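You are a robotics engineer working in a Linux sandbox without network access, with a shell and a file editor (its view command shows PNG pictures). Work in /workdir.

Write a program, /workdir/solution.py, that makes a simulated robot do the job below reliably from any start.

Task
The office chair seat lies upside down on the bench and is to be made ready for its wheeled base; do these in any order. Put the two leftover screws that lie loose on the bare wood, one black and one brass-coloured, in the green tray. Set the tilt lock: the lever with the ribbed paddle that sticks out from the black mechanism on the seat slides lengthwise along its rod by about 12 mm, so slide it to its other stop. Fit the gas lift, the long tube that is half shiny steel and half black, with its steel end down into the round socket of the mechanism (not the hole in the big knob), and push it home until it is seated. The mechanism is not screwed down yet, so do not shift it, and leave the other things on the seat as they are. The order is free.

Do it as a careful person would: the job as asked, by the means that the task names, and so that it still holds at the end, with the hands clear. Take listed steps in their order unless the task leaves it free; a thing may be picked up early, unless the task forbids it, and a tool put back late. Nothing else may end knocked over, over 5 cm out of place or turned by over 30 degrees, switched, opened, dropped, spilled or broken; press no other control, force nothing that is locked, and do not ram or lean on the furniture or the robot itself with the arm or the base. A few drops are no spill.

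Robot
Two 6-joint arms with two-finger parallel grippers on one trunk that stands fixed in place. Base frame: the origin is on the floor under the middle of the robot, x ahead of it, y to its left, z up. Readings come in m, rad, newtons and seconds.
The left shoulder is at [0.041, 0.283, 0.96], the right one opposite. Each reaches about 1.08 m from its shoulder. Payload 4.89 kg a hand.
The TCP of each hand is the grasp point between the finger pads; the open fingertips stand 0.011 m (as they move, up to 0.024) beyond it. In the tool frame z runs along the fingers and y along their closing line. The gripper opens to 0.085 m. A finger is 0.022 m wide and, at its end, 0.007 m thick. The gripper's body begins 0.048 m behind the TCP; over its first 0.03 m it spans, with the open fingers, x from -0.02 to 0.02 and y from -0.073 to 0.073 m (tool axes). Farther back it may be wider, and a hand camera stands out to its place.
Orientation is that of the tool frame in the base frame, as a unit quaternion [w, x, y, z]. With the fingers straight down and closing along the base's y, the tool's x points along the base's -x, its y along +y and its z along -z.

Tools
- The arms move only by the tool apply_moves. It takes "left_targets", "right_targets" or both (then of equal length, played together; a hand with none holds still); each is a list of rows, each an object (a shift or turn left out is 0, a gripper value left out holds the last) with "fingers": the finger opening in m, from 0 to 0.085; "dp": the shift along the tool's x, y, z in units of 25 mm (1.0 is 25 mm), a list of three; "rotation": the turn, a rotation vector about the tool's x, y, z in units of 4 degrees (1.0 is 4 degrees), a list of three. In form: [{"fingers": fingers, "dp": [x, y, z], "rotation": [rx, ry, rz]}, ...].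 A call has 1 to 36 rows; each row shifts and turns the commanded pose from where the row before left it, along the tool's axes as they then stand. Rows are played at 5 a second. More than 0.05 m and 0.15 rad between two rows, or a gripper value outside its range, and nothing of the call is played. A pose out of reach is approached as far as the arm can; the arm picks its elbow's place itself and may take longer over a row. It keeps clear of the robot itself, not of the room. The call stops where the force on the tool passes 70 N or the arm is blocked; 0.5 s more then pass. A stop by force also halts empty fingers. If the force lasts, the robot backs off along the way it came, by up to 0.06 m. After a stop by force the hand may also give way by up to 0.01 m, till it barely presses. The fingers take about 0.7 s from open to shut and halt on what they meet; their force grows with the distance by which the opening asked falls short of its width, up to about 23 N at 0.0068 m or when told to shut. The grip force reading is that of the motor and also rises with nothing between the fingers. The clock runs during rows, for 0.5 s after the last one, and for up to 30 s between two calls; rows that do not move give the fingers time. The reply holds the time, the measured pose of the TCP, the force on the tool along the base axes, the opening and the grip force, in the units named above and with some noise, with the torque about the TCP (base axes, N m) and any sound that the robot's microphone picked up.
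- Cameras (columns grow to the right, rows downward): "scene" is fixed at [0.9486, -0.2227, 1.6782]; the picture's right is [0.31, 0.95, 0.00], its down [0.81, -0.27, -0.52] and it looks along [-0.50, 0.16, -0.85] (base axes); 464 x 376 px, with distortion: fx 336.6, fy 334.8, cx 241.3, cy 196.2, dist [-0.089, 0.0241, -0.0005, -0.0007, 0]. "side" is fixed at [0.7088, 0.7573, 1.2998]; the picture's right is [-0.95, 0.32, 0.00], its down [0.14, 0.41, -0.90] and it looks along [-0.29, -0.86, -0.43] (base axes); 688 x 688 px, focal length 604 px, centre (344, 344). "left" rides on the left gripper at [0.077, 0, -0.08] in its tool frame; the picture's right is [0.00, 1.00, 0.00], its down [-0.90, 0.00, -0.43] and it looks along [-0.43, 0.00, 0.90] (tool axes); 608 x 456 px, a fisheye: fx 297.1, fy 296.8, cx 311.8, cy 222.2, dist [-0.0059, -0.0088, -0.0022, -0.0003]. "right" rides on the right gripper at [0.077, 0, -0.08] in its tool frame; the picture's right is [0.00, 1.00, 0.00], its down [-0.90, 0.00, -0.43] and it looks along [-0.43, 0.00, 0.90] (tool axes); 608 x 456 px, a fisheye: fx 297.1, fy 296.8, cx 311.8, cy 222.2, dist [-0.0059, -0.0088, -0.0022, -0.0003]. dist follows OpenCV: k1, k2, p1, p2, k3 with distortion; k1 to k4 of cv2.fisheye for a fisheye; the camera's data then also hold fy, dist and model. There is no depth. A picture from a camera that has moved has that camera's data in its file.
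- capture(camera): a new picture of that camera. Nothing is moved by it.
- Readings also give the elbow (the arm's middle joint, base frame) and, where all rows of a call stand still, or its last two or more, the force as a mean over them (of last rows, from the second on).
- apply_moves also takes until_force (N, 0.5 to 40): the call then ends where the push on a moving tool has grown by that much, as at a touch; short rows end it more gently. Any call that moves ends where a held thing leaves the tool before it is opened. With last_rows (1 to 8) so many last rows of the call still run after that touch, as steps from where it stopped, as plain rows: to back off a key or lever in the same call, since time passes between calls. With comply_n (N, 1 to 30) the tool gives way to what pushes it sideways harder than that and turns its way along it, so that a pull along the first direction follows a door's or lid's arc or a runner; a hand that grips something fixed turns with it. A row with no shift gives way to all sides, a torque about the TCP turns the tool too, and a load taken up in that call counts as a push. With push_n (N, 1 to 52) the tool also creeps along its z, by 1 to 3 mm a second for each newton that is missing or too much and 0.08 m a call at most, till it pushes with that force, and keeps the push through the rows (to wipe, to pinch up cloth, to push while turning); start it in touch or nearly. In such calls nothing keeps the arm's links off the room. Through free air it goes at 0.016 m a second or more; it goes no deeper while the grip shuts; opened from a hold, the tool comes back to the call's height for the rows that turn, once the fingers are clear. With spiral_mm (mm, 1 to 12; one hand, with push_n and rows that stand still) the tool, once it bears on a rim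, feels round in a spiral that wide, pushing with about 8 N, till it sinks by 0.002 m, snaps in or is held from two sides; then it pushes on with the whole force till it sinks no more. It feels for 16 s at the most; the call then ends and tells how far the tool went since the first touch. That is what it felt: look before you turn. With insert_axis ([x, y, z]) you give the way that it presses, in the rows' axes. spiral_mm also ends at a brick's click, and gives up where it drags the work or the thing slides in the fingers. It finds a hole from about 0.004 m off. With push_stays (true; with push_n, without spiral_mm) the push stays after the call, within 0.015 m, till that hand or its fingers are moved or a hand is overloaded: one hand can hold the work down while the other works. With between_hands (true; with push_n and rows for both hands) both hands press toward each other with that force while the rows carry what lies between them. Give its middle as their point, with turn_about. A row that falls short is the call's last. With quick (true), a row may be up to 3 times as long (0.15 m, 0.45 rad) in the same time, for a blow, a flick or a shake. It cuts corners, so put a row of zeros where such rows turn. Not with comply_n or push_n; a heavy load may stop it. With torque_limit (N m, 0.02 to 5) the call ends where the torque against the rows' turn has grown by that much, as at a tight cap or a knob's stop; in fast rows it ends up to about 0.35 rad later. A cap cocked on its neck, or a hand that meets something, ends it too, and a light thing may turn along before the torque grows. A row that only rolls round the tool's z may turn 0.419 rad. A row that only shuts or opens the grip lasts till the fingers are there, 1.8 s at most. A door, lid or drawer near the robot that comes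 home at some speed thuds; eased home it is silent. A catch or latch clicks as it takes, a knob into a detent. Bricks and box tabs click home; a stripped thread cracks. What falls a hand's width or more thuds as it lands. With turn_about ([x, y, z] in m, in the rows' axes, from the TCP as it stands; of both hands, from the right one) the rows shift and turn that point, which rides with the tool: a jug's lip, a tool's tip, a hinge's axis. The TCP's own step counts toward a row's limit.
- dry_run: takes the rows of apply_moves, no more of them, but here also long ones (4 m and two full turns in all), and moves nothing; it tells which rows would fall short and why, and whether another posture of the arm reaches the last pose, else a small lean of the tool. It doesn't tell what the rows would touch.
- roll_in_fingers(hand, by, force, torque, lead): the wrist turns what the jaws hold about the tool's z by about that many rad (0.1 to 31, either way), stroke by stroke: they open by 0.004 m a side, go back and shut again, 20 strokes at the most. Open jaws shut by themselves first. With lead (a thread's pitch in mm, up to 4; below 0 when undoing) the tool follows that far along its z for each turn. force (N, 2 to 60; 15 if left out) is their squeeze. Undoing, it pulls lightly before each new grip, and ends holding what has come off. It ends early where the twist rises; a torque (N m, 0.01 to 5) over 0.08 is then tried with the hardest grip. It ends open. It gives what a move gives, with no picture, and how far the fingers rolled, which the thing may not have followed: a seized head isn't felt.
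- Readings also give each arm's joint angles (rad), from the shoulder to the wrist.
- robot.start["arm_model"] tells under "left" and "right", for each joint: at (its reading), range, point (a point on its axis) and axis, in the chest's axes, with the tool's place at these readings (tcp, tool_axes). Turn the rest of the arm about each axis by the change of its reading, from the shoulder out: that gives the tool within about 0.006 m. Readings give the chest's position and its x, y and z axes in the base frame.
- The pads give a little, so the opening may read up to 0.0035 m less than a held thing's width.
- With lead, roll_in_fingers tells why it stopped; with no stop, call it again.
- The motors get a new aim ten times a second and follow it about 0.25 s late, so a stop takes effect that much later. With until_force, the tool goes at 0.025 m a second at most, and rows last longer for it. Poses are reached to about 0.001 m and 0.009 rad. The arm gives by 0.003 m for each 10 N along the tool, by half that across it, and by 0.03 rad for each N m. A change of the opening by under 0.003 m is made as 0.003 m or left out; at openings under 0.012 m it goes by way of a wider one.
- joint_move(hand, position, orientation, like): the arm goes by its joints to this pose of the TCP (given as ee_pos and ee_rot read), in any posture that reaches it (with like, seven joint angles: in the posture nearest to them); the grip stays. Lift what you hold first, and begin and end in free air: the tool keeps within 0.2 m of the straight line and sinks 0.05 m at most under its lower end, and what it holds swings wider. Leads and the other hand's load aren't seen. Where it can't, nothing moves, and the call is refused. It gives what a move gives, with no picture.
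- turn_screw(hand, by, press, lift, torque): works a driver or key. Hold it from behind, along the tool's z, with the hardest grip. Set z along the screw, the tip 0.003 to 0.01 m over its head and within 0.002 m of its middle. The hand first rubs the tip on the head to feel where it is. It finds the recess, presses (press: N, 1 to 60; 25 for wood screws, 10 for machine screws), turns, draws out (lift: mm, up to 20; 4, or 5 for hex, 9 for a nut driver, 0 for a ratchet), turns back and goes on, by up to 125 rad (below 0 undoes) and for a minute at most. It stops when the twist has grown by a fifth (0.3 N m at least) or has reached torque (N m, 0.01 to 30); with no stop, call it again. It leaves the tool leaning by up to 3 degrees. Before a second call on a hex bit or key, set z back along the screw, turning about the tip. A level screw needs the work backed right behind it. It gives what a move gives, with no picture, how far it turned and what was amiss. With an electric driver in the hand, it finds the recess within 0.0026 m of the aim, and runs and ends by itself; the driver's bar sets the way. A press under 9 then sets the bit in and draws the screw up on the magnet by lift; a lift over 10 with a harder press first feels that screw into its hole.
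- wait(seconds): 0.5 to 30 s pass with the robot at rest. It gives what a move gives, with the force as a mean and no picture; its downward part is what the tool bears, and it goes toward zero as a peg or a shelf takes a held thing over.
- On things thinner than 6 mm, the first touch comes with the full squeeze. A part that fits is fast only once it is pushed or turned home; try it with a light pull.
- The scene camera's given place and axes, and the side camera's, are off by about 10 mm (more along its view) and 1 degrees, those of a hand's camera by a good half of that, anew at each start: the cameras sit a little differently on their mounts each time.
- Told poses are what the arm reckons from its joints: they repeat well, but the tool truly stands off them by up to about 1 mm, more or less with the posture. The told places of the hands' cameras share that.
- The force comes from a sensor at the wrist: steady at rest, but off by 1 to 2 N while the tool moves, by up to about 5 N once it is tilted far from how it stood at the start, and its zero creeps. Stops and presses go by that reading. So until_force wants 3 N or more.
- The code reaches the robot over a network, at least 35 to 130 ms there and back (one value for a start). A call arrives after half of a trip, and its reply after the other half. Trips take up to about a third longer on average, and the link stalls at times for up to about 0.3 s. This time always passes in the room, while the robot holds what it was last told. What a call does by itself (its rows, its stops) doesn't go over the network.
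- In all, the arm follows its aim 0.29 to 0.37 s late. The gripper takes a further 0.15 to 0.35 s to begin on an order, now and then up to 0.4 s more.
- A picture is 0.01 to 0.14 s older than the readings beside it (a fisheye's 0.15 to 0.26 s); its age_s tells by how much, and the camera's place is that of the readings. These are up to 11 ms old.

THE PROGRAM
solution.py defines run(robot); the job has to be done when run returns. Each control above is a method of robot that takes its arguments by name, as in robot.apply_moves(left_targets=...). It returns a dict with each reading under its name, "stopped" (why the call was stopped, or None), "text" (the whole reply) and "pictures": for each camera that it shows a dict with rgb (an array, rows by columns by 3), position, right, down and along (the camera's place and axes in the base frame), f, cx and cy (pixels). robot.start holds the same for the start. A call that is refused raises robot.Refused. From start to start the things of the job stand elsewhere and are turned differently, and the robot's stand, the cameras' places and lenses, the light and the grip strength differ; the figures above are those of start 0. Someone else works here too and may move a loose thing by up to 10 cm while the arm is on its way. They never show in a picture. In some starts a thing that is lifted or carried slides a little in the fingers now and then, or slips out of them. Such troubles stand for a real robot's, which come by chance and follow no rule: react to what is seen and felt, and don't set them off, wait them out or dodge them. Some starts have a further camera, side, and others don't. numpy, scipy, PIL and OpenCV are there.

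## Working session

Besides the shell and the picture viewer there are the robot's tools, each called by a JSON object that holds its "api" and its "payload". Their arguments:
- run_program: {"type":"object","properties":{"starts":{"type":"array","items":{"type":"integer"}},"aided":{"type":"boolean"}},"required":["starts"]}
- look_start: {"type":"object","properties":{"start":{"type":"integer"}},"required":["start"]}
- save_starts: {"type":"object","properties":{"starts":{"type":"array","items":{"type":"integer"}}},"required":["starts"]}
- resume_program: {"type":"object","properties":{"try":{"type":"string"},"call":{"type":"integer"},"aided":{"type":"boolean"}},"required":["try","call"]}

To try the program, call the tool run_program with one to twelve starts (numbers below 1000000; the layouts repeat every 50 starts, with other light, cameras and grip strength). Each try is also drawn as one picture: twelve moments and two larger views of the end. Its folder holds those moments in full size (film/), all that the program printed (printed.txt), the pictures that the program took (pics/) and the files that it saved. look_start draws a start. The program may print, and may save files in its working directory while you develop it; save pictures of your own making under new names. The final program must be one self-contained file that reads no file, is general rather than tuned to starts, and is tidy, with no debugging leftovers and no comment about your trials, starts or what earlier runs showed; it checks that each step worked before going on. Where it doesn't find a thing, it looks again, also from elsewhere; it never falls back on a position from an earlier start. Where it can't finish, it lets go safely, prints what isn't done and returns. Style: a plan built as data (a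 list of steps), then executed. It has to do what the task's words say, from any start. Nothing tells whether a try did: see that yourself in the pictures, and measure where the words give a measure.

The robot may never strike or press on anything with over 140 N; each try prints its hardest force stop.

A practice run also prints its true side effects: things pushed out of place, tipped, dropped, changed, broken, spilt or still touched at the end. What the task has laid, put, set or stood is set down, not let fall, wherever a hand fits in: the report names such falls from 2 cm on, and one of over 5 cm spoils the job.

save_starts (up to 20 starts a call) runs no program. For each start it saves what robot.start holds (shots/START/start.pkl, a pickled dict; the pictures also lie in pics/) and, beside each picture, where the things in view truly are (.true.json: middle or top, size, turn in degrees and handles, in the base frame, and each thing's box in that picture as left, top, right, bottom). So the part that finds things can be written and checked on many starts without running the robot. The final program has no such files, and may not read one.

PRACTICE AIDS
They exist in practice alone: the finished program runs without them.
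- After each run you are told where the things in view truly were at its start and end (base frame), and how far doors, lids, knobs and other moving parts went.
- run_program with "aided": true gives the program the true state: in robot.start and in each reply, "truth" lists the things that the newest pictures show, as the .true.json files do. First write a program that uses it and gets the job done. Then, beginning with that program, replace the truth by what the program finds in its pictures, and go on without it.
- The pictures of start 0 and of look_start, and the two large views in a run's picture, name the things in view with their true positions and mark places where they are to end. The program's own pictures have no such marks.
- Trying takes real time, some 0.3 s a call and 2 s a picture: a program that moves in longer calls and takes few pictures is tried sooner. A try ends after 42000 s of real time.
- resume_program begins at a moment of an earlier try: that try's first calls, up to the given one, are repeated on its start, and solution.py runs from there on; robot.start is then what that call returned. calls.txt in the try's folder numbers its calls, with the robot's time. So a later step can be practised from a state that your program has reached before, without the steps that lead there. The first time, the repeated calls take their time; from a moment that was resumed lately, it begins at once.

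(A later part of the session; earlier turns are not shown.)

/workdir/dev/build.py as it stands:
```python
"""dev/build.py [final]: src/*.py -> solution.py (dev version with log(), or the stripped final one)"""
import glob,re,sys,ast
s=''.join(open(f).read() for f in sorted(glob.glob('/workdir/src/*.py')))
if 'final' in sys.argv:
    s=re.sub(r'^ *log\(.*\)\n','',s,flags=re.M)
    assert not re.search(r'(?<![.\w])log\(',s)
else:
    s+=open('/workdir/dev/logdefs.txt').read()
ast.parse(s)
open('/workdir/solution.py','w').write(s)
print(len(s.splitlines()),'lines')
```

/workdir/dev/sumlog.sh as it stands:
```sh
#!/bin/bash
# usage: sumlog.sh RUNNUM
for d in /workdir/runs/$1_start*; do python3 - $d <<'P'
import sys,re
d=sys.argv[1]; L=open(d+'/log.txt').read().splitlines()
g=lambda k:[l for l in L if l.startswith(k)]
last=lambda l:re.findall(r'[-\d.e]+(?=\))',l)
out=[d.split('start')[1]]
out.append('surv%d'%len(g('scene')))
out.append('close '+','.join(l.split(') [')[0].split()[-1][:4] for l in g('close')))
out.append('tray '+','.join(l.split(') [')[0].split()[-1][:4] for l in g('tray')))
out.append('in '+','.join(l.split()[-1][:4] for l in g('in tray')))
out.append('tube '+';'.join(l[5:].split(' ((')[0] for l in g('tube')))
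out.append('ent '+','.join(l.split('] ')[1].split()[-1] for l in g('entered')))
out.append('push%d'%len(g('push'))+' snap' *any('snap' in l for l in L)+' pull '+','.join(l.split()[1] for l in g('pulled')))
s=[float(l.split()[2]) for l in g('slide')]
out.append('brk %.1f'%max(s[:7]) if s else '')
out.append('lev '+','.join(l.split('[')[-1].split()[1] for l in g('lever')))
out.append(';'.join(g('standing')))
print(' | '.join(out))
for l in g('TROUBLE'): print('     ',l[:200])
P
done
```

{"api": "run_program", "payload": {"starts": [1002,2004,2059,2110,2163,2221,2279,2333]}}

```text
start 1002: the program ran to its end; ended at 294 s after 146 calls; force stops 0; side effects: none; picture: runs/039_start1002/film.png
truly, at the start (base frame, m): extra long blackened cross-head screw middle [0.515, -0.035, 0.754], turned -90.0 degrees; green parts tray middle [0.335, -0.119, 0.762], turned 105.0 degrees; brass-coloured cross-head screw middle [0.538, 0.224, 0.764], turned -10.0 degrees; tilt lock slide of the height lever middle [0.942, -0.01, 0.861], slid to 0.0 (shut 0.0, open 0.012); tilt housing middle [0.882, -0.053, 0.856], turned to -0.0 degrees (shut 0.0, open 14.0); scrap of clear wrapping film middle [0.666, -0.225, 0.83], its own corners [[0.646, -0.188, 0.825], [0.636, -0.257, 0.825], [0.685, -0.259, 0.825], [0.694, -0.201, 0.825]], 87% lying open; black screwdriver middle [0.743, -0.17, 0.838], turned -147.0 degrees; gas lift middle [0.585, 0.266, 0.775], turned 90.0 degrees; long cross-head screw middle [0.756, -0.008, 0.829], turned -37.0 degrees; cross-head screw middle [0.754, -0.031, 0.829], turned -62.0 degrees; tilt tension knob middle [0.84, -0.047, 0.911], turned to 360.0 degrees (shut 0.0, open 1080.0); cross-head screw middle [0.808,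 0.14, 0.815], turned -90.0 degrees; cross-head screw middle [0.765, -0.037, 0.829], turned -78.0 degrees; washer middle [0.769, -0.049, 0.826], turned -90.0 degrees; gas lift sleeve middle [0.729, 0.266, 0.775], turned to 0.0 degrees (shut 0.0, open 360.0)
truly, at the end (base frame, m): extra long blackened cross-head screw middle [0.329, -0.1, 0.758], turned -93.0 degrees; green parts tray middle [0.335, -0.119, 0.762], turned 105.0 degrees; brass-coloured cross-head screw middle [0.338, -0.13, 0.759], turned 8.0 degrees; tilt lock slide of the height lever middle [0.942, 0.001, 0.861], slid to 0.012 (shut 0.0, open 0.012); tilt housing middle [0.881, -0.054, 0.856], turned to -0.0 degrees (shut 0.0, open 14.0); cross-head screw middle [0.624, 0.574, 0.758], turned 174.0 degrees; cross-head screw middle [0.613, 0.6, 0.758], turned -82.0 degrees; cross-head screw middle [0.618, 0.624, 0.758], turned -126.0 degrees; red screw tray middle [0.63, 0.61, 0.762], turned -90.0 degrees; cross-head screw middle [0.613, 0.642, 0.758], turned -114.0 degrees; cross-head screw middle [0.651, 0.577, 0.758], turned -54.0 degrees; cross-head screw middle [0.642, 0.618, 0.758], turned 140.0 degrees; driver bit middle [0.74, 0.612, 0.77], turned to 0.0 degrees (shut 0.0, open 360.0); scrap of clear wrapping film middle [0.665, -0.225, 0.83], its own corners [[0.646, -0.188, 0.825], [0.636, -0.257, 0.825], [0.685, -0.26, 0.825], [0.694, -0.201, 0.825]], 87% lying open
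truly, parts that move: tilt lock slide of the height lever slides from 0 (shut) to 12 (open) mm: 0 at the start, 0 to 12 on the way, 12 at the end; tilt housing turns from 0 (shut) to 14 (open) degrees: -0 at the start, -0 to -0 on the way, -0 at the end; tilt tension knob turns from 0 (shut) to 1080 (open) degrees: 360 at the start, 360 to 360 on the way, 360 at the end; gas lift sleeve turns from 0 (shut) to 360 (open) degrees: 0 at the start, 0 to 0.3 on the way, 0.3 at the end; sliding end of the gas lift slides from 0 (shut) to 85 (open) mm: 0.5 at the start, 0.3 to 1 on the way, 1 at the end; height lever turns from 0 (shut) to 25 (open) degrees: -0 at the start, -0 to -0 on the way, -0 at the end; left front armrest thread slides from 0 (shut) to 0 (open) mm: -0 at the start, -0 to -0 on the way, -0 at the end; gas lift release pin slides from 0 (shut) to 7 (open) mm: -0 at the start, -0 to -0 on the way, -0 at the end
all done

start 2004: the program ran to its end; ended at 269 s after 145 calls; force stops 0; side effects: none; picture: runs/039_start2004/film.png
truly, at the start (base frame, m): extra long blackened cross-head screw middle [0.465, -0.035, 0.754], turned -90.0 degrees; green parts tray middle [0.355, -0.235, 0.762], turned -107.0 degrees; brass-coloured cross-head screw middle [0.486, 0.034, 0.764], turned -101.0 degrees; tilt housing middle [0.832, -0.053, 0.856], turned to -0.0 degrees (shut 0.0, open 14.0); scrap of clear wrapping film middle [0.616, -0.225, 0.83], its own corners [[0.596, -0.188, 0.825], [0.586, -0.257, 0.825], [0.635, -0.259, 0.825], [0.644, -0.201, 0.825]], 87% lying open; cross-head screw middle [0.665, -0.265, 0.815], turned -90.0 degrees; black screwdriver middle [0.693, -0.17, 0.838], turned -147.0 degrees; long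 cross-head screw middle [0.706, -0.008, 0.829], turned -37.0 degrees; cross-head screw middle [0.704, -0.031, 0.829], turned -62.0 degrees; cross-head screw middle [0.799, -0.274, 0.815], turned -90.0 degrees; gas lift middle [0.535, 0.266, 0.775], turned 90.0 degrees; cross-head screw middle [0.758, 0.14, 0.815], turned -90.0 degrees; tilt tension knob middle [0.79, -0.047, 0.911], turned to 360.0 degrees (shut 0.0, open 1080.0); cross-head screw middle [0.715, -0.037, 0.829], turned -78.0 degrees; washer middle [0.719, -0.049, 0.826], turned -90.0 degrees; height lever middle [0.874, -0.265, 0.87], turned to -0.0 degrees (shut 0.0, open 25.0)
truly, at the end (base frame, m): extra long blackened cross-head screw middle [0.36, -0.216, 0.758], turned -93.0 degrees; green parts tray middle [0.355, -0.235, 0.762], turned -107.0 degrees; brass-coloured cross-head screw middle [0.356, -0.255, 0.759], turned -97.0 degrees; tilt lock slide of the height lever middle [0.893, 0.001, 0.861], slid to 0.012 (shut 0.0, open 0.012); tilt housing middle [0.831, -0.053, 0.856], turned to -0.0 degrees (shut 0.0, open 14.0); cross-head screw middle [0.574, 0.574, 0.758], turned 174.0 degrees; cross-head screw middle [0.563, 0.6, 0.758], turned -82.0 degrees; red screw tray middle [0.58, 0.61, 0.762], turned -90.0 degrees; cross-head screw middle [0.601, 0.577, 0.758], turned -54.0 degrees; scrap of clear wrapping film middle [0.615, -0.225, 0.83], its own corners [[0.596, -0.188, 0.825], [0.585, -0.256, 0.825], [0.635, -0.259, 0.825], [0.644, -0.201, 0.825]], 87% lying open; cross-head screw middle [0.665, -0.265, 0.815], turned -90.0 degrees; blue washer tray middle [0.58, 0.77, 0.762], turned -90.0 degrees; cordless screwdriver middle [0.69, 0.725, 0.77], turned 180.0 degrees
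truly, parts that move: tilt housing turns from 0 (shut) to 14 (open) degrees: -0 at the start, -0 to -0 on the way, -0 at the end; tilt tension knob turns from 0 (shut) to 1080 (open) degrees: 360 at the start, 360 to 360 on the way, 360 at the end; height lever turns from 0 (shut) to 25 (open) degrees: -0 at the start, -0 to -0 on the way, -0 at the end; gas lift sleeve turns from 0 (shut) to 360 (open) degrees: 0 at the start, 0 to 0.2 on the way, 0.2 at the end; left front armrest thread slides from 0 (shut) to 0 (open) mm: -0 at the start, -0 to -0 on the way, -0 at the end; gas lift release pin slides from 0 (shut) to 7 (open) mm: -0 at the start, -0 to -0 on the way, -0 at the end; right bench drawer slides from 0 (shut) to 330 (open) mm: 0 at the start, 0 to 0 on the way, 0 at the end; tilt lock slide of the height lever slides from 0 (shut) to 12 (open) mm: 0 at the start, 0 to 12 on the way, 12 at the end
all done

start 2059: the program ran to its end; ended at 287 s after 150 calls; force stops 0; side effects: none; picture: runs/039_start2059/film.png
truly, at the start (base frame, m): extra long blackened cross-head screw middle [0.415, -0.035, 0.754], turned -90.0 degrees; green parts tray middle [0.273, -0.045, 0.762], turned 139.0 degrees; brass-coloured cross-head screw middle [0.48, -0.015, 0.764], turned -105.0 degrees; tilt housing middle [0.782, -0.053, 0.856], turned to -0.0 degrees (shut 0.0, open 14.0); scrap of clear wrapping film middle [0.566, -0.225, 0.83], its own corners [[0.546, -0.188, 0.825], [0.536, -0.257, 0.825], [0.585, -0.259, 0.825], [0.594, -0.201, 0.825]], 87% lying open; cross-head screw middle [0.615, -0.265, 0.815], turned -90.0 degrees; cross-head screw middle [0.708, 0.14, 0.815], turned -90.0 degrees; long cross-head screw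 middle [0.656, -0.008, 0.829], turned -37.0 degrees; black screwdriver middle [0.643, -0.17, 0.838], turned -147.0 degrees; cross-head screw middle [0.654, -0.031, 0.829], turned -62.0 degrees; tilt tension knob middle [0.74, -0.047, 0.911], turned to 360.0 degrees (shut 0.0, open 1080.0); gas lift middle [0.485, 0.266, 0.775], turned 90.0 degrees; cross-head screw middle [0.665, -0.037, 0.829], turned -78.0 degrees; gas lift sleeve middle [0.629, 0.266, 0.775], turned to 0.0 degrees (shut 0.0, open 360.0); cross-head screw middle [0.759, 0.063, 0.829], turned 62.0 degrees; cross-head screw middle [0.754, 0.042, 0.829], turned 18.0 degrees
truly, at the end (base frame, m): extra long blackened cross-head screw middle [0.256, -0.032, 0.758], turned -33.0 degrees; green parts tray middle [0.273, -0.045, 0.762], turned 139.0 degrees; brass-coloured cross-head screw middle [0.296, -0.061, 0.759], turned -106.0 degrees; tilt lock slide of the height lever middle [0.843, 0.002, 0.861], slid to 0.012 (shut 0.0, open 0.012); tilt housing middle [0.782, -0.053, 0.856], turned to -0.0 degrees (shut 0.0, open 14.0); cross-head screw middle [0.518, 0.624, 0.758], turned -126.0 degrees; red screw tray middle [0.53, 0.61, 0.762], turned -90.0 degrees; driver bit middle [0.64, 0.612, 0.77], turned to 0.0 degrees (shut 0.0, open 360.0); cross-head screw middle [0.615, -0.265, 0.815], turned -90.0 degrees; scrap of clear wrapping film middle [0.566, -0.225, 0.83], its own corners [[0.546, -0.188, 0.825], [0.536, -0.256, 0.825], [0.585, -0.259, 0.825], [0.594, -0.2, 0.825]], 87% lying open; blue washer tray middle [0.53, 0.77, 0.762], turned -90.0 degrees; cordless screwdriver middle [0.64, 0.725, 0.77], turned 180.0 degrees
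truly, parts that move: tilt housing turns from 0 (shut) to 14 (open) degrees: -0 at the start, -0 to -0 on the way, -0 at the end; tilt tension knob turns from 0 (shut) to 1080 (open) degrees: 360 at the start, 360 to 360 on the way, 360 at the end; gas lift sleeve turns from 0 (shut) to 360 (open) degrees: 0 at the start, -0.1 to 0 on the way, -0 at the end; height lever turns from 0 (shut) to 25 (open) degrees: -0 at the start, -0 to -0 on the way, -0 at the end; left front armrest thread slides from 0 (shut) to 0 (open) mm: -0 at the start, -0 to -0 on the way, -0 at the end; right rear armrest thread slides from 0 (shut) to 0 (open) mm: -0 at the start, -0 to -0 on the way, -0 at the end; gas lift release pin slides from 0 (shut) to 7 (open) mm: -0 at the start, -0 to -0 on the way, -0 at the end; front right plate thread slides from 0 (shut) to 0 (open) mm: -0 at the start, -0 to -0 on the way, -0 at the end
all done

start 2110: the program ran to its end; ended at 269 s after 143 calls; force stops 0; side effects: none; picture: runs/039_start2110/film.png
truly, at the start (base frame, m): extra long blackened cross-head screw middle [0.465, -0.085, 0.754], turned -90.0 degrees; green parts tray middle [0.303, -0.258, 0.762], turned 124.0 degrees; brass-coloured cross-head screw middle [0.319, 0.137, 0.764], turned -111.0 degrees; tilt housing middle [0.832, -0.103, 0.856], turned to -0.0 degrees (shut 0.0, open 14.0); scrap of clear wrapping film middle [0.616, -0.275, 0.83], its own corners [[0.596, -0.238, 0.825], [0.586, -0.307, 0.825], [0.635, -0.309, 0.825], [0.644, -0.251, 0.825]], 87% lying open; gas lift middle [0.535, 0.216, 0.775], turned 90.0 degrees; black screwdriver middle [0.693, -0.22, 0.838], turned -147.0 degrees; cross-head screw middle [0.758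, 0.09, 0.815], turned -90.0 degrees; gas lift sleeve middle [0.679, 0.216, 0.775], turned to 0.0 degrees (shut 0.0, open 360.0); cross-head screw middle [0.665, -0.315, 0.815], turned -90.0 degrees; long cross-head screw middle [0.706, -0.058, 0.829], turned -37.0 degrees; gas lift release pin middle [0.386, 0.216, 0.775], slid to -0.0 (shut 0.0, open 0.007); cross-head screw middle [0.704, -0.081, 0.829], turned -62.0 degrees; sliding end of the gas lift middle [0.73, 0.216, 0.775], slid to 0.0005 (shut 0.0, open 0.085); cross-head screw middle [0.715, -0.087, 0.829], turned -78.0 degrees; tilt tension knob middle [0.79, -0.097, 0.911], turned to 360.0 degrees (shut 0.0, open 1080.0)
truly, at the end (base frame, m): extra long blackened cross-head screw middle [0.29, -0.241, 0.758], turned -79.0 degrees; green parts tray middle [0.303, -0.258, 0.762], turned 124.0 degrees; brass-coloured cross-head screw middle [0.325, -0.278, 0.758], turned -50.0 degrees; tilt lock slide of the height lever middle [0.892, -0.048, 0.861], slid to 0.012 (shut 0.0, open 0.012); tilt housing middle [0.831, -0.103, 0.856], turned to -0.0 degrees (shut 0.0, open 14.0); cross-head screw middle [0.563, 0.55, 0.758], turned -82.0 degrees; cross-head screw middle [0.574, 0.524, 0.758], turned 174.0 degrees; cross-head screw middle [0.568, 0.574, 0.758], turned -126.0 degrees; cross-head screw middle [0.563, 0.592, 0.758], turned -114.0 degrees; red screw tray middle [0.58, 0.56, 0.762], turned -90.0 degrees; cross-head screw middle [0.592, 0.568, 0.758], turned 140.0 degrees; cross-head screw middle [0.601, 0.527, 0.758], turned -54.0 degrees; scrap of clear wrapping film middle [0.615, -0.275, 0.83], its own corners [[0.596, -0.238, 0.825], [0.586, -0.307, 0.825], [0.635, -0.309, 0.825], [0.644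, -0.251, 0.825]], 87% lying open; screw-in key middle [0.69, 0.632, 0.791], slid to -0.0 (shut 0.0, open 0.003); driver bit middle [0.69, 0.562, 0.77], turned to 0.0 degrees (shut 0.0, open 360.0); cross-head screw middle [0.665, -0.315, 0.815], turned -90.0 degrees
truly, parts that move: tilt housing turns from 0 (shut) to 14 (open) degrees: -0 at the start, -0 to -0 on the way, -0 at the end; gas lift sleeve turns from 0 (shut) to 360 (open) degrees: 0 at the start, -0.1 to 0 on the way, -0 at the end; gas lift release pin slides from 0 (shut) to 7 (open) mm: -0 at the start, -0 to -0 on the way, -0 at the end; sliding end of the gas lift slides from 0 (shut) to 85 (open) mm: 0.5 at the start, 0.4 to 1.1 on the way, 1 at the end; tilt tension knob turns from 0 (shut) to 1080 (open) degrees: 360 at the start, 360 to 360 on the way, 360 at the end; left front armrest thread slides from 0 (shut) to 0 (open) mm: -0 at the start, -0 to -0 on the way, -0 at the end; height lever turns from 0 (shut) to 25 (open) degrees: -0 at the start, -0 to -0 on the way, -0 at the end; front right plate thread slides from 0 (shut) to 0 (open) mm: -0 at the start, -0 to -0 on the way, -0 at the end
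all done

start 2163: the program ran to its end; ended at 487 s after 258 calls; force stops 0; side effects: none; picture: runs/039_start2163/film.png
truly, at the start (base frame, m): extra long blackened cross-head screw middle [0.415, -0.035, 0.754], turned -90.0 degrees; green parts tray middle [0.265, -0.199, 0.762], turned 6.0 degrees; brass-coloured cross-head screw middle [0.222, 0.094, 0.764], turned 0.0 degrees; tilt housing middle [0.782, -0.053, 0.856], turned to -0.0 degrees (shut 0.0, open 14.0); scrap of clear wrapping film middle [0.566, -0.225, 0.83], its own corners [[0.546, -0.188, 0.825], [0.536, -0.257, 0.825], [0.585, -0.259, 0.825], [0.594, -0.201, 0.825]], 87% lying open; cross-head screw middle [0.615, -0.265, 0.815], turned -90.0 degrees; black screwdriver middle [0.643, -0.17, 0.838], turned -147.0 degrees; cross-head screw middle [0.708, 0.14, 0.815], turned -90.0 degrees; long cross-head screw middle [0.656, -0.008, 0.829], turned -37.0 degrees; tilt tension knob middle [0.74, -0.047, 0.911], turned to 360.0 degrees (shut 0.0, open 1080.0); gas lift middle [0.485, 0.266, 0.775], turned 90.0 degrees; washer middle [0.669, -0.049, 0.826], turned -90.0 degrees; cross-head screw middle [0.654, -0.031, 0.829], turned -62.0 degrees; cross-head screw middle [0.665, -0.037, 0.829], turned -78.0 degrees; gas lift sleeve middle [0.629, 0.266, 0.775], turned to 0.0 degrees (shut 0.0, open 360.0); cross-head screw middle [0.759, 0.063, 0.829], turned 62.0 degrees
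truly, at the end (base frame, m): extra long blackened cross-head screw middle [0.283, -0.198, 0.758], turned -49.0 degrees; green parts tray middle [0.265, -0.199, 0.762], turned 6.0 degrees; brass-coloured cross-head screw middle [0.251, -0.196, 0.758], turned 165.0 degrees; tilt lock slide of the height lever middle [0.843, 0.002, 0.861], slid to 0.012 (shut 0.0, open 0.012); tilt housing middle [0.782, -0.053, 0.856], turned to -0.0 degrees (shut 0.0, open 14.0); cross-head screw middle [0.524, 0.574, 0.758], turned 174.0 degrees; cross-head screw middle [0.513, 0.6, 0.758], turned -82.0 degrees; cross-head screw middle [0.551, 0.577, 0.758], turned -54.0 degrees; red screw tray middle [0.53, 0.61, 0.762], turned -90.0 degrees; driver bit middle [0.64, 0.612, 0.77], turned to 0.0 degrees (shut 0.0, open 360.0); cross-head screw middle [0.615, -0.265, 0.815], turned -90.0 degrees; scrap of clear wrapping film middle [0.566, -0.225, 0.83], its own corners [[0.546, -0.187, 0.825], [0.536, -0.256, 0.825], [0.585, -0.259, 0.825], [0.594, -0.2, 0.825]], 86% lying open
truly, parts that move: tilt housing turns from 0 (shut) to 14 (open) degrees: -0 at the start, -0 to -0 on the way, -0 at the end; tilt tension knob turns from 0 (shut) to 1080 (open) degrees: 360 at the start, 360 to 360 on the way, 360 at the end; gas lift sleeve turns from 0 (shut) to 360 (open) degrees: 0 at the start, -0.2 to 0 on the way, -0.2 at the end; sliding end of the gas lift slides from 0 (shut) to 85 (open) mm: 0.5 at the start, 0.4 to 1 on the way, 1 at the end; left front armrest thread slides from 0 (shut) to 0 (open) mm: -0 at the start, -0 to -0 on the way, -0 at the end; height lever turns from 0 (shut) to 25 (open) degrees: -0 at the start, -0 to -0 on the way, -0 at the end; right rear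 armrest thread slides from 0 (shut) to 0 (open) mm: -0 at the start, -0 to -0 on the way, -0 at the end; gas lift release pin slides from 0 (shut) to 7 (open) mm: -0 at the start, -0 to -0 on the way, -0 at the end
put the black screw in the tray: the right hand did not get to [ 0.285 -0.198  0.812] (stopped in row 6 (right hand): the held thing left the tool; the commanded pose is now the measured one)
put the black screw in the tray: the right hand did not get to [ 0.289 -0.194  0.825] (stopped in row 4 (right hand): the held thing left the tool; the commanded pose is now the measured one)
stand the gas lift in the socket: the left hand did not get to [0.498 0.264 1.   ] (stopped in row 7 (left hand): the held thing left the tool; the commanded pose is now the measured one)
all done

start 2221: the program ran to its end; ended at 273 s after 148 calls; force stops 0; side effects: none; picture: runs/039_start2221/film.png
truly, at the start (base frame, m): extra long blackened cross-head screw middle [0.465, 0.015, 0.754], turned -90.0 degrees; green parts tray middle [0.469, -0.162, 0.762], turned -106.0 degrees; brass-coloured cross-head screw middle [0.356, 0.158, 0.764], turned 101.0 degrees; tilt housing middle [0.832, -0.003, 0.856], turned to -0.0 degrees (shut 0.0, open 14.0); cross-head screw middle [0.665, -0.215, 0.815], turned -90.0 degrees; scrap of clear wrapping film middle [0.616, -0.175, 0.83], its own corners [[0.596, -0.138, 0.825], [0.586, -0.207, 0.825], [0.635, -0.209, 0.825], [0.644, -0.151, 0.825]], 87% lying open; cross-head screw middle [0.799, -0.224, 0.815], turned -90.0 degrees; height lever middle [0.874, -0.215, 0.87], turned to -0.0 degrees (shut 0.0, open 25.0); black screwdriver middle [0.693, -0.12, 0.838], turned -147.0 degrees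; long cross-head screw middle [0.706, 0.042, 0.829], turned -37.0 degrees; gas lift middle [0.535, 0.316, 0.775], turned 90.0 degrees; cross-head screw middle [0.704, 0.019, 0.829], turned -62.0 degrees; cross-head screw middle [0.758, 0.19, 0.815], turned -90.0 degrees; tilt tension knob middle [0.79, 0.003, 0.911], turned to 360.0 degrees (shut 0.0, open 1080.0); cross-head screw middle [0.715, 0.013, 0.829], turned -78.0 degrees; washer middle [0.719, 0.001, 0.826], turned -90.0 degrees
truly, at the end (base frame, m): extra long blackened cross-head screw middle [0.475, -0.143, 0.758], turned -92.0 degrees; green parts tray middle [0.469, -0.162, 0.762], turned -106.0 degrees; brass-coloured cross-head screw middle [0.456, -0.182, 0.759], turned 84.0 degrees; tilt lock slide of the height lever middle [0.892, 0.051, 0.861], slid to 0.012 (shut 0.0, open 0.012); tilt housing middle [0.831, -0.003, 0.856], turned to -0.0 degrees (shut 0.0, open 14.0); cross-head screw middle [0.574, 0.624, 0.758], turned 174.0 degrees; cross-head screw middle [0.563, 0.65, 0.758], turned -82.0 degrees; cross-head screw middle [0.601, 0.627, 0.758], turned -54.0 degrees; red screw tray middle [0.58, 0.66, 0.762], turned -90.0 degrees; driver bit middle [0.69, 0.662, 0.77], turned to 0.0 degrees (shut 0.0, open 360.0)
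truly, parts that move: tilt housing turns from 0 (shut) to 14 (open) degrees: -0 at the start, -0 to -0 on the way, -0 at the end; height lever turns from 0 (shut) to 25 (open) degrees: -0 at the start, -0 to -0 on the way, -0 at the end; tilt tension knob turns from 0 (shut) to 1080 (open) degrees: 360 at the start, 360 to 360 on the way, 360 at the end; gas lift sleeve turns from 0 (shut) to 360 (open) degrees: 0 at the start, 0 to 0.3 on the way, 0.3 at the end; left front armrest thread slides from 0 (shut) to 0 (open) mm: -0 at the start, -0 to -0 on the way, -0 at the end; gas lift release pin slides from 0 (shut) to 7 (open) mm: -0 at the start, -0 to -0 on the way, -0 at the end; right bench drawer slides from 0 (shut) to 330 (open) mm: 0 at the start, 0 to 0 on the way, 0 at the end; front left plate thread slides from 0 (shut) to 0 (open) mm: -0 at the start, -0 to -0 on the way, -0 at the end
all done

start 2279: the program ran to its end; ended at 283 s after 147 calls; force stops 0; side effects: none; picture: runs/039_start2279/film.png
truly, at the start (base frame, m): extra long blackened cross-head screw middle [0.515, -0.035, 0.754], turned -90.0 degrees; green parts tray middle [0.499, -0.22, 0.762], turned 159.0 degrees; brass-coloured cross-head screw middle [0.591, 0.309, 0.764], turned 106.0 degrees; tilt housing middle [0.882, -0.053, 0.856], turned to -0.0 degrees (shut 0.0, open 14.0); scrap of clear wrapping film middle [0.666, -0.225, 0.83], its own corners [[0.646, -0.188, 0.825], [0.636, -0.257, 0.825], [0.685, -0.259, 0.825], [0.694, -0.201, 0.825]], 87% lying open; gas lift middle [0.585, 0.266, 0.775], turned 90.0 degrees; black screwdriver middle [0.743, -0.17, 0.838], turned -147.0 degrees; cross-head screw middle [0.715, -0.265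, 0.815], turned -90.0 degrees; gas lift sleeve middle [0.729, 0.266, 0.775], turned to 0.0 degrees (shut 0.0, open 360.0); cross-head screw middle [0.808, 0.14, 0.815], turned -90.0 degrees; sliding end of the gas lift middle [0.78, 0.266, 0.775], slid to 0.0005 (shut 0.0, open 0.085); long cross-head screw middle [0.756, -0.008, 0.829], turned -37.0 degrees
truly, at the end (base frame, m): extra long blackened cross-head screw middle [0.481, -0.212, 0.758], turned -93.0 degrees; green parts tray middle [0.499, -0.22, 0.762], turned 159.0 degrees; brass-coloured cross-head screw middle [0.518, -0.236, 0.758], turned 154.0 degrees; tilt housing middle [0.881, -0.052, 0.856], turned to -0.0 degrees (shut 0.0, open 14.0); red screw tray middle [0.63, 0.61, 0.762], turned -90.0 degrees; driver bit middle [0.74, 0.612, 0.77], turned to 0.0 degrees (shut 0.0, open 360.0); scrap of clear wrapping film middle [0.665, -0.225, 0.83], its own corners [[0.646, -0.188, 0.825], [0.635, -0.256, 0.825], [0.685, -0.259, 0.825], [0.694, -0.2, 0.825]], 87% lying open; blue washer tray middle [0.63, 0.77, 0.762], turned -90.0 degrees
truly, parts that move: tilt housing turns from 0 (shut) to 14 (open) degrees: -0 at the start, -0 to -0 on the way, -0 at the end; gas lift sleeve turns from 0 (shut) to 360 (open) degrees: 0 at the start, -0.1 to 0.1 on the way, 0.1 at the end; sliding end of the gas lift slides from 0 (shut) to 85 (open) mm: 0.5 at the start, 0.2 to 1 on the way, 0.9 at the end; tilt tension knob turns from 0 (shut) to 1080 (open) degrees: 360 at the start, 360 to 360 on the way, 360 at the end; height lever turns from 0 (shut) to 25 (open) degrees: -0 at the start, -0 to -0 on the way, -0 at the end; left front armrest thread slides from 0 (shut) to 0 (open) mm: -0 at the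 start, -0 to -0 on the way, -0 at the end; gas lift release pin slides from 0 (shut) to 7 (open) mm: -0 at the start, -0 to -0 on the way, -0 at the end; right bench drawer slides from 0 (shut) to 330 (open) mm: 0 at the start, 0 to 0 on the way, 0 at the end
all done

start 2333: the program ran to its end; ended at 270 s after 146 calls; force stops 0; side effects: none; picture: runs/039_start2333/film.png
truly, at the start (base frame, m): extra long blackened cross-head screw middle [0.515, -0.085, 0.754], turned -90.0 degrees; green parts tray middle [0.391, -0.025, 0.762], turned 29.0 degrees; brass-coloured cross-head screw middle [0.372, 0.132, 0.764], turned 86.0 degrees; tilt housing middle [0.882, -0.103, 0.856], turned to -0.0 degrees (shut 0.0, open 14.0); scrap of clear wrapping film middle [0.666, -0.275, 0.83], its own corners [[0.646, -0.238, 0.825], [0.636, -0.307, 0.825], [0.685, -0.309, 0.825], [0.694, -0.251, 0.825]], 87% lying open; black screwdriver middle [0.743, -0.22, 0.838], turned -147.0 degrees; gas lift middle [0.585, 0.216, 0.775], turned 90.0 degrees; long cross-head screw middle [0.756, -0.058, 0.829], turned -37.0 degrees; gas lift sleeve middle [0.729, 0.216, 0.775], turned to 0.0 degrees (shut 0.0, open 360.0); cross-head screw middle [0.754, -0.081, 0.829], turned -62.0 degrees; tilt tension knob middle [0.84, -0.097, 0.911], turned to 360.0 degrees (shut 0.0, open 1080.0); cross-head screw middle [0.765, -0.087, 0.829], turned -78.0 degrees; sliding end of the gas lift middle [0.78, 0.216, 0.775], slid to 0.0005 (shut 0.0, open 0.085); washer middle [0.769, -0.099, 0.826], turned -90.0 degrees
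truly, at the end (base frame, m): extra long blackened cross-head screw middle [0.41, -0.017, 0.758], turned -78.0 degrees; green parts tray middle [0.391, -0.025, 0.762], turned 29.0 degrees; brass-coloured cross-head screw middle [0.378, -0.051, 0.759], turned -33.0 degrees; tilt housing middle [0.881, -0.102, 0.856], turned to -0.0 degrees (shut 0.0, open 14.0); cross-head screw middle [0.613, 0.55, 0.758], turned -82.0 degrees; cross-head screw middle [0.624, 0.524, 0.758], turned 174.0 degrees; cross-head screw middle [0.618, 0.574, 0.758], turned -126.0 degrees; cross-head screw middle [0.613, 0.592, 0.758], turned -114.0 degrees; red screw tray middle [0.63, 0.56, 0.762], turned -90.0 degrees; cross-head screw middle [0.642, 0.568, 0.758], turned 140.0 degrees; cross-head screw middle [0.651, 0.527, 0.758], turned -54.0 degrees; washer middle [0.618, 0.679, 0.755], turned -90.0 degrees; washer middle [0.613, 0.706, 0.755], turned -90.0 degrees; washer middle [0.642, 0.678, 0.755], turned -90.0 degrees; scrap of clear wrapping film middle [0.665, -0.275, 0.83], its own corners [[0.646, -0.238, 0.825], [0.635, -0.307, 0.825], [0.685, -0.309, 0.825], [0.694, -0.251, 0.825]], 87% lying open; blue washer tray middle [0.63, 0.72, 0.762], turned -90.0 degrees
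truly, parts that move: tilt housing turns from 0 (shut) to 14 (open) degrees: -0 at the start, -0 to -0 on the way, -0 at the end; gas lift sleeve turns from 0 (shut) to 360 (open) degrees: 0 at the start, -0.3 to 0 on the way, -0.3 at the end; tilt tension knob turns from 0 (shut) to 1080 (open) degrees: 360 at the start, 360 to 360 on the way, 360 at the end; sliding end of the gas lift slides from 0 (shut) to 85 (open) mm: 0.5 at the start, 0.3 to 1 on the way, 0.9 at the end; height lever turns from 0 (shut) to 25 (open) degrees: -0 at the start, -0 to -0 on the way, -0 at the end; tilt lock slide of the height lever slides from 0 (shut) to 12 (open) mm: 0 at the start, 0 to 0 on the way, 0 at the end; gas lift release pin slides from 0 (shut) to 7 (open) mm: -0 at the start, -0 to -0 on the way, -0 at the end; left front armrest thread slides from 0 (shut) to 0 (open) mm: -0 at the start, -0 to -0 on the way, -0 at the end
all done
```

```bash
cd /workdir && dev/sumlog.sh 039 | sed -E 's/tube [^|]*\| //; s/\| standing.*//' | cut -c1-200; grep -h "^scene" runs/039*/log.txt | sed -E 's/.*\) \(\[([^]]*)\] ([-0-9.e]+) ([0-9.]+)\) \{.*/\2:\3/' | tr '\n' ' '; grep -c "^drag " runs/039*/log.txt | tr '\n' ' '
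```

```text
1002 | surv1 | close 0.84,0.78 | tray 0.60,0.62 | in 0.87,0.89 | ent -32.51 | push0 snap pull -14.36 | brk 6.9 | lev -7.931,4.74 
2004 | surv1 | close 0.88,0.71 | tray 0.42,0.38 | in 0.88,0.90 | ent -29.82 | push0 snap pull -15.42 | brk 7.1 | lev -6.896,5.714 
2059 | surv1 | close 0.89,0.77 | tray 0.67,0.64 | in 0.86,0.88 | ent -30.91 | push0 snap pull -15.88 | brk 5.9 | lev -6.433,6.028 
2110 | surv1 | close 0.80,0.87 | tray 0.61,0.44 | in 0.86,0.88 | ent -31.39 | push0 snap pull -14.5 | brk 7.4 | lev -5.364,7.371 
2163 | surv4 | close 0.81,0.35,0.64,0.76 | tray 0.63,0.64 | in 0.82,0.88 | ent -30.86 | push0 snap pull -14.11 | brk 5.0 | lev -6.498,6.601 
      TROUBLE Trouble the right hand did not get to [ 0.285 -0.198  0.812] (stopped in row 6 (right hand): the held thing left the tool; the commanded pose is now the measured one)
      TROUBLE Trouble the right hand did not get to [ 0.289 -0.194  0.825] (stopped in row 4 (right hand): the held thing left the tool; the commanded pose is now the measured one)
      TROUBLE Trouble the left hand did not get to [0.498 0.264 1.   ] (stopped in row 7 (left hand): the held thing left the tool; the commanded pose is now the measured one)
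2221 | surv1 | close 0.82,0.87 | tray 0.64,0.73 | in 0.85,0.87 | ent -29.53 | push0 snap pull -15.31 | brk 6.4 | lev -5.798,6.757 
2279 | surv1 | close 0.87,0.90 | tray 0.53,0.74 | in 0.86,0.89 | ent -32.13 | push0 snap pull -14.97 | brk 6.8 | lev -5.631,7.632 
2333 | surv1 | close 0.83,0.86 | tray 0.71,0.70 | in 0.85,0.88 | ent -31.21 | push0 snap pull -15.9 | brk 6.6 | lev -6.25,6.41 
-5:0.9066 -5:0.921 -5:0.9224 -3:0.8995 -4:0.921 -5:0.946 -4:0.9454 -5:0.9431 -3:0.9225 -3:0.8851 -5:0.9198 runs/039_start1002/log.txt:0 runs/039_start2004/log.txt:0 runs/039_start2059/log.txt:0 runs/039_start2110/log.txt:0 runs/039_start2163/log.txt:0 runs/039_start2221/log.txt:0 runs/039_start2279/log.txt:0 runs/039_start2333/log.txt:0 
```

```bash
cd /workdir && python3 dev/build.py final && python3 dev/lint.py; wc -l solution.py; grep -n "log(" solution.py | head; grep -n "open(" solution.py | head; cp solution.py v/sol_final_040.py
```

```text
1321 lines
unused top: ['run']
unused methods: []
attrs only stored: []
misses unused [] undefined ['views', 'pairs']
long lines []
triple blanks 0 trailing ws 0
suspects [(209, 'self.log = np.log(self.rgb.astype(np.float32) + 6)'), (1309, 'print(f"{step.what}: {mishap}")'), (1321, 'print("not done: " + "; ".join(undone) if undone else "all done")')]
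comments ['# ---------------------------------------------------------------- motion', '# ---------------------------------------------------------------- cameras', '# ---------------------------------------------------------------- finding things', '# ---------------------------------------------------------------- finding the mechanism', '# ---------------------------------------------------------------- the bench and its free room', '# ---------------------------------------------------------------- the job: looking', '# Where both hands stop to take pictures of the whole bench: x, y, z, yaw, lean.', '# ---------------------------------------------------------------- the job: screws', '# ---------------------------------------------------------------- the job: gas lift and tilt lock', '# ---------------------------------------------------------------- the plan']
1321 solution.py
209:        self.log = np.log(self.rgb.astype(np.float32) + 6)
```

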